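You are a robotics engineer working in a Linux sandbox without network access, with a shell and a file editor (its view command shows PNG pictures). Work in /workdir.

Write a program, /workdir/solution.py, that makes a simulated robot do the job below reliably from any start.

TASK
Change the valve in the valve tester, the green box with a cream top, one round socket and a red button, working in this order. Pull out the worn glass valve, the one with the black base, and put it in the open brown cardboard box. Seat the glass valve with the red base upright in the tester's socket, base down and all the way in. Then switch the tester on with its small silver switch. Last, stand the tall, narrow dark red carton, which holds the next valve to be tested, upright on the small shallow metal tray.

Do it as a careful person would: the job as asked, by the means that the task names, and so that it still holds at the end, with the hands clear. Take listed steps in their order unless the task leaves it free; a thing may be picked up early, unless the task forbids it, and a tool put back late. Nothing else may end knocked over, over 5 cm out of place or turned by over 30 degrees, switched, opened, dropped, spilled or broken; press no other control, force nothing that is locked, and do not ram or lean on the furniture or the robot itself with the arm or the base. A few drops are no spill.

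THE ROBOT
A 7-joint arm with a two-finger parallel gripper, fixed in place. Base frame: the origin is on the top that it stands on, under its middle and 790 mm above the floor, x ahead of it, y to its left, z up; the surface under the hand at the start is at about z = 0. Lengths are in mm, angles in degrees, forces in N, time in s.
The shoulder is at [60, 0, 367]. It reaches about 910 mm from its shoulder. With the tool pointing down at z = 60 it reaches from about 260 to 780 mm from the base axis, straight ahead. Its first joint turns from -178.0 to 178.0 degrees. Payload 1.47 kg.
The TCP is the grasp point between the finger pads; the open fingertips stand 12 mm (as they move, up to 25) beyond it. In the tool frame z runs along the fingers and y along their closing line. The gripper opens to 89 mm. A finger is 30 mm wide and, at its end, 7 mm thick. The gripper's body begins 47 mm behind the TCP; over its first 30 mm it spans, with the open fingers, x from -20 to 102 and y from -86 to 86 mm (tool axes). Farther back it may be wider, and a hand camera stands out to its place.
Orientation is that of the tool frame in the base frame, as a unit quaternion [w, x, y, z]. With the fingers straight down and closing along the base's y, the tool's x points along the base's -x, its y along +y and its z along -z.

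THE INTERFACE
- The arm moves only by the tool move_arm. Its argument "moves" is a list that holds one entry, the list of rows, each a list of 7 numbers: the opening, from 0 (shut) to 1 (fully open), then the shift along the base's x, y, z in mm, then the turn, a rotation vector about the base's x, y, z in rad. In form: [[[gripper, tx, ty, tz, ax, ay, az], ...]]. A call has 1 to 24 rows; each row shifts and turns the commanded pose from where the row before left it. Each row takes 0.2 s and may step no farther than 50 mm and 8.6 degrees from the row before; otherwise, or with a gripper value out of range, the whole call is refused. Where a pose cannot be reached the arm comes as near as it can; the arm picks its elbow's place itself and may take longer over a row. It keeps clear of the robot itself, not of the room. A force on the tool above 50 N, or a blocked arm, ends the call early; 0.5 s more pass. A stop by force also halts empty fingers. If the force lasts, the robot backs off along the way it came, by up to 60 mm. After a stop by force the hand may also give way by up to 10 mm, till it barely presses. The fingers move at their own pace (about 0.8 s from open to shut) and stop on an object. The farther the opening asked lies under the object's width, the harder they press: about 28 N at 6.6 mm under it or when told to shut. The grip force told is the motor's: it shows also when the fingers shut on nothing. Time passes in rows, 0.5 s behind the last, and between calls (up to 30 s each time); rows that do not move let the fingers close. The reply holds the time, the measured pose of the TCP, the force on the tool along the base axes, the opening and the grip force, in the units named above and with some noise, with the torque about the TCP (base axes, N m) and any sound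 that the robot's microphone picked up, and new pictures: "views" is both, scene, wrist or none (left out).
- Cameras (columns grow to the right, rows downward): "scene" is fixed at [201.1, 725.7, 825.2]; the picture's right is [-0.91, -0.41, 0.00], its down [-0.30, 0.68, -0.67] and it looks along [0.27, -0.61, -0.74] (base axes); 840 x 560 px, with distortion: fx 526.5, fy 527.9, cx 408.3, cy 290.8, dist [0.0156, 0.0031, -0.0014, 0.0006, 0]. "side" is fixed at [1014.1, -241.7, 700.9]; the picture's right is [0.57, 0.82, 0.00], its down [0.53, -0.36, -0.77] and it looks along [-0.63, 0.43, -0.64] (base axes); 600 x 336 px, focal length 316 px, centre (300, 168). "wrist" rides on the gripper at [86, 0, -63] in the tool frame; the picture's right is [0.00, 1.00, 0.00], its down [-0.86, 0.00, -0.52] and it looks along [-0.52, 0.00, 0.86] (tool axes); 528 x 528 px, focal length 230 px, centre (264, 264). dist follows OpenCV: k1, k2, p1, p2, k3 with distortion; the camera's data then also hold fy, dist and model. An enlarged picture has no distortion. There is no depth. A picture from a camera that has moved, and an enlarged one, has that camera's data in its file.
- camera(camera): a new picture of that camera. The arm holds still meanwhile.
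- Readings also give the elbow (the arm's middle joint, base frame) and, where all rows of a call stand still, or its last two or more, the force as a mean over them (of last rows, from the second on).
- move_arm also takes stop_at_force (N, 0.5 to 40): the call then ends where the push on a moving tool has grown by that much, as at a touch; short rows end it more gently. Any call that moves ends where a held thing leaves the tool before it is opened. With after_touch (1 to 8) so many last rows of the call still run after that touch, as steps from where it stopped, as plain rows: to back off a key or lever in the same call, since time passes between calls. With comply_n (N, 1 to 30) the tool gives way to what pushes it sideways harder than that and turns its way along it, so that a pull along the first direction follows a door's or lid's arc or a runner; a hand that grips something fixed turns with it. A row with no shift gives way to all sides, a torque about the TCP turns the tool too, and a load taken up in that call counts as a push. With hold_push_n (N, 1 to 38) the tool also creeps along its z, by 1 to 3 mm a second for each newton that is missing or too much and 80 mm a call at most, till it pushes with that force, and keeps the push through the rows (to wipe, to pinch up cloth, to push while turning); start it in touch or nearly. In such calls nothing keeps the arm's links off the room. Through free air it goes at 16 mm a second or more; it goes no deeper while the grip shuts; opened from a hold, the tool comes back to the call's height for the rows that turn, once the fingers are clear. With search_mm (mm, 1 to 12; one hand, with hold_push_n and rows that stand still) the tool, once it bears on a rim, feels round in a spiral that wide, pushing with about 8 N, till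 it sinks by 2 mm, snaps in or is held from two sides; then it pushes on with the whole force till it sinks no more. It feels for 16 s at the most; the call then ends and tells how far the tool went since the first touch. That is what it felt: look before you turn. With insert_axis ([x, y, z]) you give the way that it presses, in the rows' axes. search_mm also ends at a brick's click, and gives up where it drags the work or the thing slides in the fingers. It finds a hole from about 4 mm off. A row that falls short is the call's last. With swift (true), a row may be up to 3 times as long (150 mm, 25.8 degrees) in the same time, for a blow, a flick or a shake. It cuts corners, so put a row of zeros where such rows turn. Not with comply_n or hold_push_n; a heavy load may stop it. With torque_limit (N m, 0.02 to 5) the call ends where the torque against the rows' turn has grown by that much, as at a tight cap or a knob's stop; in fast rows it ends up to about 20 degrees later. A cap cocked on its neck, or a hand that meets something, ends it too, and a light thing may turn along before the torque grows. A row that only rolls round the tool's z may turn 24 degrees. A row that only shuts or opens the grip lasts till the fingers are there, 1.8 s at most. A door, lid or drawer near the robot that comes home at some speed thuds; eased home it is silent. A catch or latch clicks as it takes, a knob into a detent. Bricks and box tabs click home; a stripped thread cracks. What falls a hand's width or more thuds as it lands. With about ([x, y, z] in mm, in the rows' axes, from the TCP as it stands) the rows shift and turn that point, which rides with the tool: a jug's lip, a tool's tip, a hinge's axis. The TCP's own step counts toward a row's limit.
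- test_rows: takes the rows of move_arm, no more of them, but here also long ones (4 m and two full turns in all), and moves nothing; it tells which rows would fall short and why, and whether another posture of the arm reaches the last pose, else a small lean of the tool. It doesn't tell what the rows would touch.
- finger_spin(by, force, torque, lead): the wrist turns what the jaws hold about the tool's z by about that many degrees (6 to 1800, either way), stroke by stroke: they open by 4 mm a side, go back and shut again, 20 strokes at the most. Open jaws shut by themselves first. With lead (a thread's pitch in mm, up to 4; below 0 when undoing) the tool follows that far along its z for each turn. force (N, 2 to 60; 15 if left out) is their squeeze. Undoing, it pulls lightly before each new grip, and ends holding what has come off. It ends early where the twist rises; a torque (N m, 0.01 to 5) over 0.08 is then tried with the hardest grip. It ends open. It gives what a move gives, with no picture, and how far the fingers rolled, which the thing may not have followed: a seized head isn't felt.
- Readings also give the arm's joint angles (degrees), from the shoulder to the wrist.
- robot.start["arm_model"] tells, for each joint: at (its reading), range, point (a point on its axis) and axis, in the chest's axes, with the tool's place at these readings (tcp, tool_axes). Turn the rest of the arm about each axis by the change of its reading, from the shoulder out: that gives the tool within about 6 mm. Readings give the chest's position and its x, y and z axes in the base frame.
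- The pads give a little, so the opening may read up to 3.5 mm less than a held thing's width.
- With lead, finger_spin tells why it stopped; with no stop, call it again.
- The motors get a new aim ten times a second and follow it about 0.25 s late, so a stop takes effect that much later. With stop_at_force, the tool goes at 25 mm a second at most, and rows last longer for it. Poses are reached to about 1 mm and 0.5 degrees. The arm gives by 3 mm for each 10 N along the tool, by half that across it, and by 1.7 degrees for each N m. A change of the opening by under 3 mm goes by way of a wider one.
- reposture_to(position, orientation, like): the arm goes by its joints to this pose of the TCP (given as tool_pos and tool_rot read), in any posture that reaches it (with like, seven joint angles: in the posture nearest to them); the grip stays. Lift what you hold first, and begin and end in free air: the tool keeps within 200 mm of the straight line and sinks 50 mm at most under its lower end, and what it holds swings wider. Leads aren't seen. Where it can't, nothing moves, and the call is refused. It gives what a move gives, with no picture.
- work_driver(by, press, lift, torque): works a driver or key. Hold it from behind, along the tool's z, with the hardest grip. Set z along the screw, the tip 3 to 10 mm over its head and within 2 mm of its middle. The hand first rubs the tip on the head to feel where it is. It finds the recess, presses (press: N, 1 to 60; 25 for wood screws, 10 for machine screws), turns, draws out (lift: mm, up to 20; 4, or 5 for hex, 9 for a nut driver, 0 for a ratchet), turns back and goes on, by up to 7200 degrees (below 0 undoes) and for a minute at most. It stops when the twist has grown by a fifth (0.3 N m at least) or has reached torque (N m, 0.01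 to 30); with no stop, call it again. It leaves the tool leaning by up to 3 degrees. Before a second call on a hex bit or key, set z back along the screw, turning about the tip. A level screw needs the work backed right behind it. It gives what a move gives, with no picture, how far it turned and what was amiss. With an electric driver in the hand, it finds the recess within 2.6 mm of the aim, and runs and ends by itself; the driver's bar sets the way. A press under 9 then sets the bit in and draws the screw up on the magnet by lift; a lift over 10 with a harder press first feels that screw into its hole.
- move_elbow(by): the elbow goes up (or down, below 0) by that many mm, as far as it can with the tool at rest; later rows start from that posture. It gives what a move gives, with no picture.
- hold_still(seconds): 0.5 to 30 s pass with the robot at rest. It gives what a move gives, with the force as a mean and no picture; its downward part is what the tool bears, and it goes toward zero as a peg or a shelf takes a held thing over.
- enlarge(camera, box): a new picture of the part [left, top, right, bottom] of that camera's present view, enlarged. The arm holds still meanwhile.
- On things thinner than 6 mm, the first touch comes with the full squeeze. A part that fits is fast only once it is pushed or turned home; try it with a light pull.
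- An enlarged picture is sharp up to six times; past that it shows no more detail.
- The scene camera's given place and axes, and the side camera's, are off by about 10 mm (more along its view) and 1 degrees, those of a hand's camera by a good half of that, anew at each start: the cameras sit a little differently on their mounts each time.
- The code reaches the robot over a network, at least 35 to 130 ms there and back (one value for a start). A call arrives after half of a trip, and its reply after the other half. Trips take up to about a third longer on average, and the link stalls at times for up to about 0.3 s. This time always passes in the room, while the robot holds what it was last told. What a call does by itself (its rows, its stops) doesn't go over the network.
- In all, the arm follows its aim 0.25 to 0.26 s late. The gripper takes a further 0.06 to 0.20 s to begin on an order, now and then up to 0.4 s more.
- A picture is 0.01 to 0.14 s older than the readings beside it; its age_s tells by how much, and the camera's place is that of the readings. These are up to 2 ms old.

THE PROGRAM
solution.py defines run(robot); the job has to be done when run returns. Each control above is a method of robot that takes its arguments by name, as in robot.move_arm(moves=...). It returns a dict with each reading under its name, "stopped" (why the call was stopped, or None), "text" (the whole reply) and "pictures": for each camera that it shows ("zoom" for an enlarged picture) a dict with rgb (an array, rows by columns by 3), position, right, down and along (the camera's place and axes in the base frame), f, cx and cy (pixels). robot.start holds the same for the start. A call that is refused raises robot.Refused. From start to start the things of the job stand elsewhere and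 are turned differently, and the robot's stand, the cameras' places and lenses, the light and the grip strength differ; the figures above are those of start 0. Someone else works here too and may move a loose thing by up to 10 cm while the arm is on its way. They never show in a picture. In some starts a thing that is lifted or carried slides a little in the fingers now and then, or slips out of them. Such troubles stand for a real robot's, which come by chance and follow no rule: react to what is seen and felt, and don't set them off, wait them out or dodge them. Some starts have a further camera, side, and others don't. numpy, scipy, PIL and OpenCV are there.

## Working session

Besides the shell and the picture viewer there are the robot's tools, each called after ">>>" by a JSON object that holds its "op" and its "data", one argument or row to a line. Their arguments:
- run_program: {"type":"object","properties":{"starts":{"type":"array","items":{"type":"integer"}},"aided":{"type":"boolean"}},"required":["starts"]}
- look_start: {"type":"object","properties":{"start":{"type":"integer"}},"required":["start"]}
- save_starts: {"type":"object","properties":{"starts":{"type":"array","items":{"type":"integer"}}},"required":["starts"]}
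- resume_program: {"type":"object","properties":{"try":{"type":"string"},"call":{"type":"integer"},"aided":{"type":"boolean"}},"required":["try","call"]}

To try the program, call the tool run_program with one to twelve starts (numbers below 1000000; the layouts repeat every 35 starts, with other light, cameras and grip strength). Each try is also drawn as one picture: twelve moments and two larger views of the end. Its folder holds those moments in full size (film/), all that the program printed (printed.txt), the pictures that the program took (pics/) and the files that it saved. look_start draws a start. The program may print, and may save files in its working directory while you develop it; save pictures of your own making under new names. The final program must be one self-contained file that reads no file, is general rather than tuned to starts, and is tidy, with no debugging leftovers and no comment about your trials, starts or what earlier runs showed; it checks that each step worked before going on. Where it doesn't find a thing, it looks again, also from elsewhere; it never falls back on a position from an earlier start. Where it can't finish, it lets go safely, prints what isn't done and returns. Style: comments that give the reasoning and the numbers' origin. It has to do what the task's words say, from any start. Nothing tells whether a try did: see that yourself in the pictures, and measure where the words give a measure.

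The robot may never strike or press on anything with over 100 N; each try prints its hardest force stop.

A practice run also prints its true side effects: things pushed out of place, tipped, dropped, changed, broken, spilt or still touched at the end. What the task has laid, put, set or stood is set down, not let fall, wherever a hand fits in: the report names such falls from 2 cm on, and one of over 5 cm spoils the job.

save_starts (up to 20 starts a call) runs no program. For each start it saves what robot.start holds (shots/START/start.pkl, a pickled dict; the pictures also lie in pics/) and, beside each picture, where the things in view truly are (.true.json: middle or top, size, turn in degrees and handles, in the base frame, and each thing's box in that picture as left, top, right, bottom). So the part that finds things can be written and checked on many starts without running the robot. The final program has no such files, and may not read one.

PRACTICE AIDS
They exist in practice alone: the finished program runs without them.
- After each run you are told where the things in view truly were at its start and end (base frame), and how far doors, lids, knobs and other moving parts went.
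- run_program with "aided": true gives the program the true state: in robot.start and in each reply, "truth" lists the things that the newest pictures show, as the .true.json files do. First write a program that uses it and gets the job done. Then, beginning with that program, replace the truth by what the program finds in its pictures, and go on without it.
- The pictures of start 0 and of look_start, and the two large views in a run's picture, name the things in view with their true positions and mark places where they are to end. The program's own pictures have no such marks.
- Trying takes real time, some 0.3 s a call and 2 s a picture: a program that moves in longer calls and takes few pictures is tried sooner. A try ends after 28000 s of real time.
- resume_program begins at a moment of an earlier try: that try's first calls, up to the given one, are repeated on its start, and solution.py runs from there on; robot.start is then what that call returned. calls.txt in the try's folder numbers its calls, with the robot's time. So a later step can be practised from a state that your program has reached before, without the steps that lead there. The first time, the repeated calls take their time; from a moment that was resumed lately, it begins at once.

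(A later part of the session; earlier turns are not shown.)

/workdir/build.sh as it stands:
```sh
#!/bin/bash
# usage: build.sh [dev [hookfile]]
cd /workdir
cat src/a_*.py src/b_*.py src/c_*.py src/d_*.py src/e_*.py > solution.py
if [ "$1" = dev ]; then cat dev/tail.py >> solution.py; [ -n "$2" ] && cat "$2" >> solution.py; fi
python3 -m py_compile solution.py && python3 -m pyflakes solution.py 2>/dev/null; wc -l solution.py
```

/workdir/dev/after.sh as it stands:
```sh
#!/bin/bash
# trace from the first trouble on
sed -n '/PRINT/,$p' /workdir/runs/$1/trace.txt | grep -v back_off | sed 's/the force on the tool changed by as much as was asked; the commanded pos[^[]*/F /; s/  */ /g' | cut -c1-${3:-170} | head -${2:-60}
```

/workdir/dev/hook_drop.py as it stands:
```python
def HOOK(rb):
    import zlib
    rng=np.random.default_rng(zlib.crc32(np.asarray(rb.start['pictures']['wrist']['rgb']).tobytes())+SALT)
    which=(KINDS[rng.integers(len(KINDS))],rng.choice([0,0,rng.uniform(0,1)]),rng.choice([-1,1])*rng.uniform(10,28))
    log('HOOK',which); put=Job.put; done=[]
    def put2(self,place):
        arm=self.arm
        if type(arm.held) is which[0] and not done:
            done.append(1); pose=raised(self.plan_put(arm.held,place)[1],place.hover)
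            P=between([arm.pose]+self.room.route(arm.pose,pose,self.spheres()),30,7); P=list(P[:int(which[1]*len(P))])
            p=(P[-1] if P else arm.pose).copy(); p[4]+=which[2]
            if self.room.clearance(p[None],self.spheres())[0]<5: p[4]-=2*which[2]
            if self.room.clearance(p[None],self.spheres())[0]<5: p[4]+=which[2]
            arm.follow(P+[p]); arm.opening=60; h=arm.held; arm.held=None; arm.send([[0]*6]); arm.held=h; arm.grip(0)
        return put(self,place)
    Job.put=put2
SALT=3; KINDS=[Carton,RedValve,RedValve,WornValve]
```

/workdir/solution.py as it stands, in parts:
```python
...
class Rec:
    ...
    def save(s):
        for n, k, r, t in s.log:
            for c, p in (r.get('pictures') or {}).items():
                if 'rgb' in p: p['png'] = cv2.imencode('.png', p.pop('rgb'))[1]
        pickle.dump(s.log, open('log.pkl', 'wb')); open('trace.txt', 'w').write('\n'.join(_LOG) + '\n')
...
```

>>> {"op": "run_program", "data": {
  "starts": [28,26,219,44],
  "aided": true
}}

```text
start 28: the program ran to its end; ended at 285 s after 135 calls; force stops 0; side effects: none; picture: runs/034_start28/film.png
truly, at the start (base frame, mm): power valve middle [805.0, -16.0, 101.0], turned 43.0 degrees; mailing carton middle [615.0, 666.0, 50.0], turned -39.0 degrees; power valve middle [400.0, 422.0, 41.0], turned 65.0 degrees; valve tester socket top [767.0, -17.0, 63.0], turned -135.0 degrees; valve tester power switch middle [788.0, 103.0, 72.0], turned to -0.0 degrees (shut 0.0, open 50.0); boxed power valve middle [637.0, 118.0, 48.0], turned -27.0 degrees; parts tray middle [668.0, 216.0, 7.0], turned 150.0 degrees; fume extractor fan wheel middle [467.0, -311.0, 115.0], turned to 0.0 degrees (shut 0.0, open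 360.0); soldering station heat knob middle [563.0, -173.0, 62.0], turned to 0.0 degrees (shut 0.0, open 270.0); fume extractor middle [467.0, -311.0, 101.0], turned -135.0 degrees; jack plug with its wire hooked on middle [270.0, -92.0, 88.0], turned -135.0 degrees; solder wire dispenser middle [406.0, -67.0, 31.0], turned -135.0 degrees; spring vice sprung jaw middle [254.0, -100.0, 77.0], slid to 0.5 (shut 0.0, open 16.0); soldering station power switch middle [612.0, -119.0, 64.0], turned to -0.0 degrees (shut 0.0, open 50.0); fume extractor power switch middle [458.0, -239.0, 17.0], turned to -0.0 degrees (shut 0.0, open 50.0); soldering iron middle [447.0, 48.0, 43.0], turned -135.0 degrees
truly, at the end (base frame, mm): power valve middle [597.0, 656.0, 47.0], turned 96.0 degrees; mailing carton middle [615.0, 666.0, 50.0], turned -39.0 degrees; power valve middle [769.0, -18.0, 105.0], turned 12.0 degrees; valve tester socket top [767.0, -17.0, 63.0], turned -135.0 degrees; valve tester power switch middle [796.0, 95.0, 72.0], turned to 50.0 degrees (shut 0.0, open 50.0); boxed power valve middle [669.0, 217.0, 50.0], turned 60.0 degrees; parts tray middle [668.0, 216.0, 7.0], turned 150.0 degrees; metronome pendulum catch middle [481.0, 184.0, 202.0], turned to -0.0 degrees (shut 0.0, open 70.0); metronome pendulum middle [476.0, 189.0, 131.0], turned to 0.0 degrees (shut -28.0, open 28.0); metronome middle [507.0, 158.0, 105.0], turned -135.0 degrees; metronome winding key middle [459.0, 106.0, 40.0], turned to -0.0 degrees (shut 0.0, open 360.0); soldering iron middle [447.0, 48.0, 43.0], turned -135.0 degrees; valve tester test button middle [750.0, 71.0, 63.0], slid to -0.0 (shut 0.0, open 2.0); soldering iron cord middle [616.0, -41.0, 11.0]; soldering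 station power switch middle [612.0, -119.0, 64.0], turned to -0.0 degrees (shut 0.0, open 50.0); radio microphone pack middle [686.0, 326.0, 28.0], turned -135.0 degrees
truly, parts that move: valve tester power switch turns from 0 (shut) to 50 (open) degrees: -0 at the start, -0 to 50 on the way, 50 at the end; fume extractor fan wheel turns from 0 (shut) to 360 (open) degrees: 0 at the start, 0 to 0 on the way, 0 at the end; soldering station heat knob turns from 0 (shut) to 270 (open) degrees: 0 at the start, 0 to 0 on the way, 0 at the end; spring vice sprung jaw slides from 0 (shut) to 16 (open) mm: 0.5 at the start, 0.5 to 0.5 on the way, 0.5 at the end; soldering station power switch turns from 0 (shut) to 50 (open) degrees: -0 at the start, -0 to -0 on the way, -0 at the end; fume extractor power switch turns from 0 (shut) to 50 (open) degrees: -0 at the start, -0 to -0 on the way, -0 at the end; metronome pendulum catch turns from 0 (shut) to 70 (open) degrees: -0 at the start, -0 to -0 on the way, -0 at the end; metronome pendulum turns from -28 (shut) to 28 (open) degrees: 0 at the start, 0 to 0 on the way, 0 at the end
All steps are done.

start 26: the program ran to its end; ended at 242 s after 121 calls; force stops 0; side effects: none; picture: runs/034_start26/film.png
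truly, at the start (base frame, mm): power valve middle [732.0, -53.0, 105.0], turned -45.0 degrees; mailing carton middle [560.0, 600.0, 50.0], turned 156.0 degrees; power valve middle [401.0, 336.0, 41.0], turned -107.0 degrees; valve tester socket top [732.0, -53.0, 63.0], turned -135.0 degrees; valve tester power switch middle [753.0, 68.0, 72.0], turned to -0.0 degrees (shut 0.0, open 50.0); boxed power valve middle [633.0, 80.0, 48.0], turned 111.0 degrees; parts tray middle [658.0, 178.0, 7.0], turned -30.0 degrees; fume extractor fan wheel middle [432.0, -346.0, 115.0], turned to 0.0 degrees (shut 0.0, open 360.0); soldering station heat knob middle [527.0, -209.0, 62.0], turned to 0.0 degrees (shut 0.0, open 270.0); fume extractor middle [431.0, -346.0, 101.0], turned -135.0 degrees; jack plug with its wire hooked on middle [235.0, -128.0, 88.0], turned -135.0 degrees; spring vice sprung jaw middle [218.0, -135.0, 77.0], slid to 0.5 (shut 0.0, open 16.0); solder wire dispenser middle [371.0, -102.0, 31.0], turned -135.0 degrees; soldering station power switch middle [577.0, -155.0, 64.0], turned to -0.0 degrees (shut 0.0, open 50.0); fume extractor power switch middle [423.0, -274.0, 17.0], turned to -0.0 degrees (shut 0.0, open 50.0); cable tag printer power switch middle [281.0, -411.0, 87.0], turned to -0.0 degrees (shut 0.0, open 50.0)
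truly, at the end (base frame, mm): power valve middle [545.0, 575.0, 47.0], turned 49.0 degrees; mailing carton middle [561.0, 600.0, 50.0], turned 156.0 degrees; power valve middle [732.0, -54.0, 105.0], turned 164.0 degrees; valve tester socket top [732.0, -53.0, 63.0], turned -135.0 degrees; valve tester power switch middle [760.0, 60.0, 72.0], turned to 50.0 degrees (shut 0.0, open 50.0); boxed power valve middle [657.0, 178.0, 50.0], turned -123.0 degrees; parts tray middle [658.0, 178.0, 7.0], turned -30.0 degrees; metronome pendulum catch middle [446.0, 148.0, 202.0], turned to -0.0 degrees (shut 0.0, open 70.0); metronome pendulum middle [440.0, 154.0, 131.0], turned to 0.0 degrees (shut -28.0, open 28.0); metronome middle [471.0, 123.0, 105.0], turned -135.0 degrees; metronome winding key middle [424.0, 71.0, 40.0], turned to -0.0 degrees (shut 0.0, open 360.0); soldering iron middle [412.0, 13.0, 43.0], turned -135.0 degrees; valve tester test button middle [714.0, 36.0, 63.0], slid to -0.0 (shut 0.0, open 2.0); radio microphone pack middle [650.0, 290.0, 28.0], turned -135.0 degrees; battery meter test button middle [724.0, 229.0, 29.0], slid to -0.0 (shut 0.0, open 2.0); radio microphone pack middle [597.0, 343.0, 28.0], turned -135.0 degrees
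truly, parts that move: valve tester power switch turns from 0 (shut) to 50 (open) degrees: -0 at the start, -0 to 50 on the way, 50 at the end; fume extractor fan wheel turns from 0 (shut) to 360 (open) degrees: 0 at the start, 0 to 0 on the way, 0 at the end; soldering station heat knob turns from 0 (shut) to 270 (open) degrees: 0 at the start, 0 to 0 on the way, 0 at the end; spring vice sprung jaw slides from 0 (shut) to 16 (open) mm: 0.5 at the start, 0.5 to 0.5 on the way, 0.5 at the end; soldering station power switch turns from 0 (shut) to 50 (open) degrees: -0 at the start, -0 to -0 on the way, -0 at the end; fume extractor power switch turns from 0 (shut) to 50 (open) degrees: -0 at the start, -0 to -0 on the way, -0 at the end; cable tag printer power switch turns from 0 (shut) to 50 (open) degrees: -0 at the start, -0 to -0 on the way, -0 at the end; metronome pendulum catch turns from 0 (shut) to 70 (open) degrees: -0 at the start, -0 to -0 on the way, -0 at the end
All steps are done.

start 219: the program ran to its end; ended at 234 s after 121 calls; force stops 0; side effects: none; picture: runs/034_start219/film.png
truly, at the start (base frame, mm): power valve middle [767.0, -17.0, 105.0], turned -45.0 degrees; mailing carton middle [390.0, 382.0, 50.0], turned -117.0 degrees; power valve middle [525.0, 275.0, 41.0], turned 106.0 degrees; valve tester socket top [767.0, -17.0, 63.0], turned -135.0 degrees; valve tester power switch middle [788.0, 103.0, 72.0], turned to -0.0 degrees (shut 0.0, open 50.0); boxed power valve middle [649.0, 251.0, 48.0], turned -169.0 degrees; parts tray middle [726.0, 196.0, 7.0], turned -42.0 degrees; metronome pendulum catch middle [481.0, 184.0, 202.0], turned to -0.0 degrees (shut 0.0, open 70.0); metronome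 pendulum middle [476.0, 189.0, 131.0], turned to 0.0 degrees (shut -28.0, open 28.0); soldering iron middle [447.0, 48.0, 43.0], turned -135.0 degrees; jack plug with its wire hooked on middle [270.0, -92.0, 88.0], turned -135.0 degrees; metronome winding key middle [459.0, 106.0, 40.0], turned to -0.0 degrees (shut 0.0, open 360.0); metronome middle [507.0, 158.0, 105.0], turned -135.0 degrees; spring vice sprung jaw middle [254.0, -100.0, 77.0], slid to 0.5 (shut 0.0, open 16.0); solder wire dispenser middle [406.0, -67.0, 31.0], turned -135.0 degrees; soldering station power switch middle [612.0, -119.0, 64.0], turned to -0.0 degrees (shut 0.0, open 50.0)
truly, at the end (base frame, mm): power valve middle [392.0, 377.0, 47.0], turned 15.0 degrees; mailing carton middle [390.0, 382.0, 50.0], turned -117.0 degrees; power valve middle [769.0, -18.0, 105.0], turned 84.0 degrees; valve tester socket top [767.0, -17.0, 63.0], turned -135.0 degrees; valve tester power switch middle [796.0, 95.0, 72.0], turned to 50.0 degrees (shut 0.0, open 50.0); boxed power valve middle [726.0, 197.0, 50.0], turned -134.0 degrees; parts tray middle [726.0, 196.0, 7.0], turned -42.0 degrees; metronome pendulum catch middle [481.0, 184.0, 202.0], turned to -0.0 degrees (shut 0.0, open 70.0); metronome pendulum middle [476.0, 189.0, 131.0], turned to 0.0 degrees (shut -28.0, open 28.0); metronome middle [507.0, 158.0, 105.0], turned -135.0 degrees; metronome winding key middle [459.0, 106.0, 40.0], turned to -0.0 degrees (shut 0.0, open 360.0); soldering iron middle [447.0, 48.0, 43.0], turned -135.0 degrees; valve tester test button middle [750.0, 71.0, 63.0], slid to -0.0 (shut 0.0, open 2.0); soldering iron cord middle [616.0, -41.0, 11.0]; soldering station power switch middle [612.0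, -119.0, 64.0], turned to -0.0 degrees (shut 0.0, open 50.0); radio microphone pack middle [686.0, 326.0, 28.0], turned -135.0 degrees
truly, parts that move: valve tester power switch turns from 0 (shut) to 50 (open) degrees: -0 at the start, -0 to 50 on the way, 50 at the end; metronome pendulum catch turns from 0 (shut) to 70 (open) degrees: -0 at the start, -0 to -0 on the way, -0 at the end; metronome pendulum turns from -28 (shut) to 28 (open) degrees: 0 at the start, 0 to 0 on the way, 0 at the end; metronome winding key turns from 0 (shut) to 360 (open) degrees: -0 at the start, -0 to -0 on the way, -0 at the end; spring vice sprung jaw slides from 0 (shut) to 16 (open) mm: 0.5 at the start, 0.5 to 0.5 on the way, 0.5 at the end; soldering station power switch turns from 0 (shut) to 50 (open) degrees: -0 at the start, -0 to -0 on the way, -0 at the end; soldering station heat knob turns from 0 (shut) to 270 (open) degrees: 0 at the start, 0 to 0 on the way, 0 at the end; battery meter test button slides from 0 (shut) to 2 (open) mm: -0 at the start, -0 to -0 on the way, -0 at the end
All steps are done.

start 44: the program ran to its end; ended at 232 s after 118 calls; force stops 0; side effects: none; picture: runs/034_start44/film.png
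truly, at the start (base frame, mm): power valve middle [767.0, -17.0, 105.0], turned -45.0 degrees; mailing carton middle [390.0, 382.0, 50.0], turned -117.0 degrees; power valve middle [525.0, 275.0, 41.0], turned 106.0 degrees; valve tester socket top [767.0, -17.0, 63.0], turned -135.0 degrees; valve tester power switch middle [788.0, 103.0, 72.0], turned to -0.0 degrees (shut 0.0, open 50.0); boxed power valve middle [649.0, 251.0, 48.0], turned -169.0 degrees; parts tray middle [726.0, 196.0, 7.0], turned -42.0 degrees; metronome pendulum catch middle [481.0, 184.0, 202.0], turned to -0.0 degrees (shut 0.0, open 70.0); metronome pendulum middle [476.0, 189.0, 131.0], turned to 0.0 degrees (shut -28.0, open 28.0); metronome middle [507.0, 158.0, 105.0], turned -135.0 degrees; metronome winding key middle [459.0, 106.0, 40.0], turned to -0.0 degrees (shut 0.0, open 360.0); soldering iron middle [447.0, 48.0, 43.0], turned -135.0 degrees; jack plug with its wire hooked on middle [270.0, -92.0, 88.0], turned -135.0 degrees; spring vice sprung jaw middle [254.0, -100.0, 77.0], slid to 0.5 (shut 0.0, open 16.0); solder wire dispenser middle [406.0, -67.0, 31.0], turned -135.0 degrees; soldering iron cord middle [616.0, -41.0, 11.0]
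truly, at the end (base frame, mm): power valve middle [391.0, 377.0, 47.0], turned 13.0 degrees; mailing carton middle [390.0, 382.0, 50.0], turned -117.0 degrees; power valve middle [770.0, -17.0, 105.0], turned 84.0 degrees; valve tester socket top [767.0, -17.0, 63.0], turned -135.0 degrees; valve tester power switch middle [796.0, 95.0, 72.0], turned to 50.0 degrees (shut 0.0, open 50.0); boxed power valve middle [726.0, 196.0, 50.0], turned -134.0 degrees; parts tray middle [726.0, 196.0, 7.0], turned -42.0 degrees; metronome pendulum catch middle [481.0, 184.0, 202.0], turned to -0.0 degrees (shut 0.0, open 70.0); metronome pendulum middle [476.0, 189.0, 131.0], turned to 0.0 degrees (shut -28.0, open 28.0); metronome middle [507.0, 158.0, 105.0], turned -135.0 degrees; metronome winding key middle [459.0, 106.0, 40.0], turned to -0.0 degrees (shut 0.0, open 360.0); soldering iron middle [447.0, 48.0, 43.0], turned -135.0 degrees; valve tester test button middle [750.0, 71.0, 63.0], slid to -0.0 (shut 0.0, open 2.0); soldering iron cord middle [616.0, -41.0, 11.0]; soldering station power switch middle [612.0, -119.0, 64.0], turned to -0.0 degrees (shut 0.0, open 50.0); solder wire dispenser middle [406.0, -67.0, 31.0], turned -135.0 degrees
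truly, parts that move: valve tester power switch turns from 0 (shut) to 50 (open) degrees: -0 at the start, -0 to 50 on the way, 50 at the end; metronome pendulum catch turns from 0 (shut) to 70 (open) degrees: -0 at the start, -0 to -0 on the way, -0 at the end; metronome pendulum turns from -28 (shut) to 28 (open) degrees: 0 at the start, 0 to 0 on the way, 0 at the end; metronome winding key turns from 0 (shut) to 360 (open) degrees: -0 at the start, -0 to -0 on the way, -0 at the end; spring vice sprung jaw slides from 0 (shut) to 16 (open) mm: 0.5 at the start, 0.5 to 0.5 on the way, 0.5 at the end; soldering station heat knob turns from 0 (shut) to 270 (open) degrees: 0 at the start, 0 to 0 on the way, 0 at the end; soldering station power switch turns from 0 (shut) to 50 (open) degrees: -0 at the start, -0 to -0 on the way, -0 at the end; battery meter test button slides from 0 (shut) to 2 (open) mm: -0 at the start, -0 to -0 on the way, -0 at the end
All steps are done.
```

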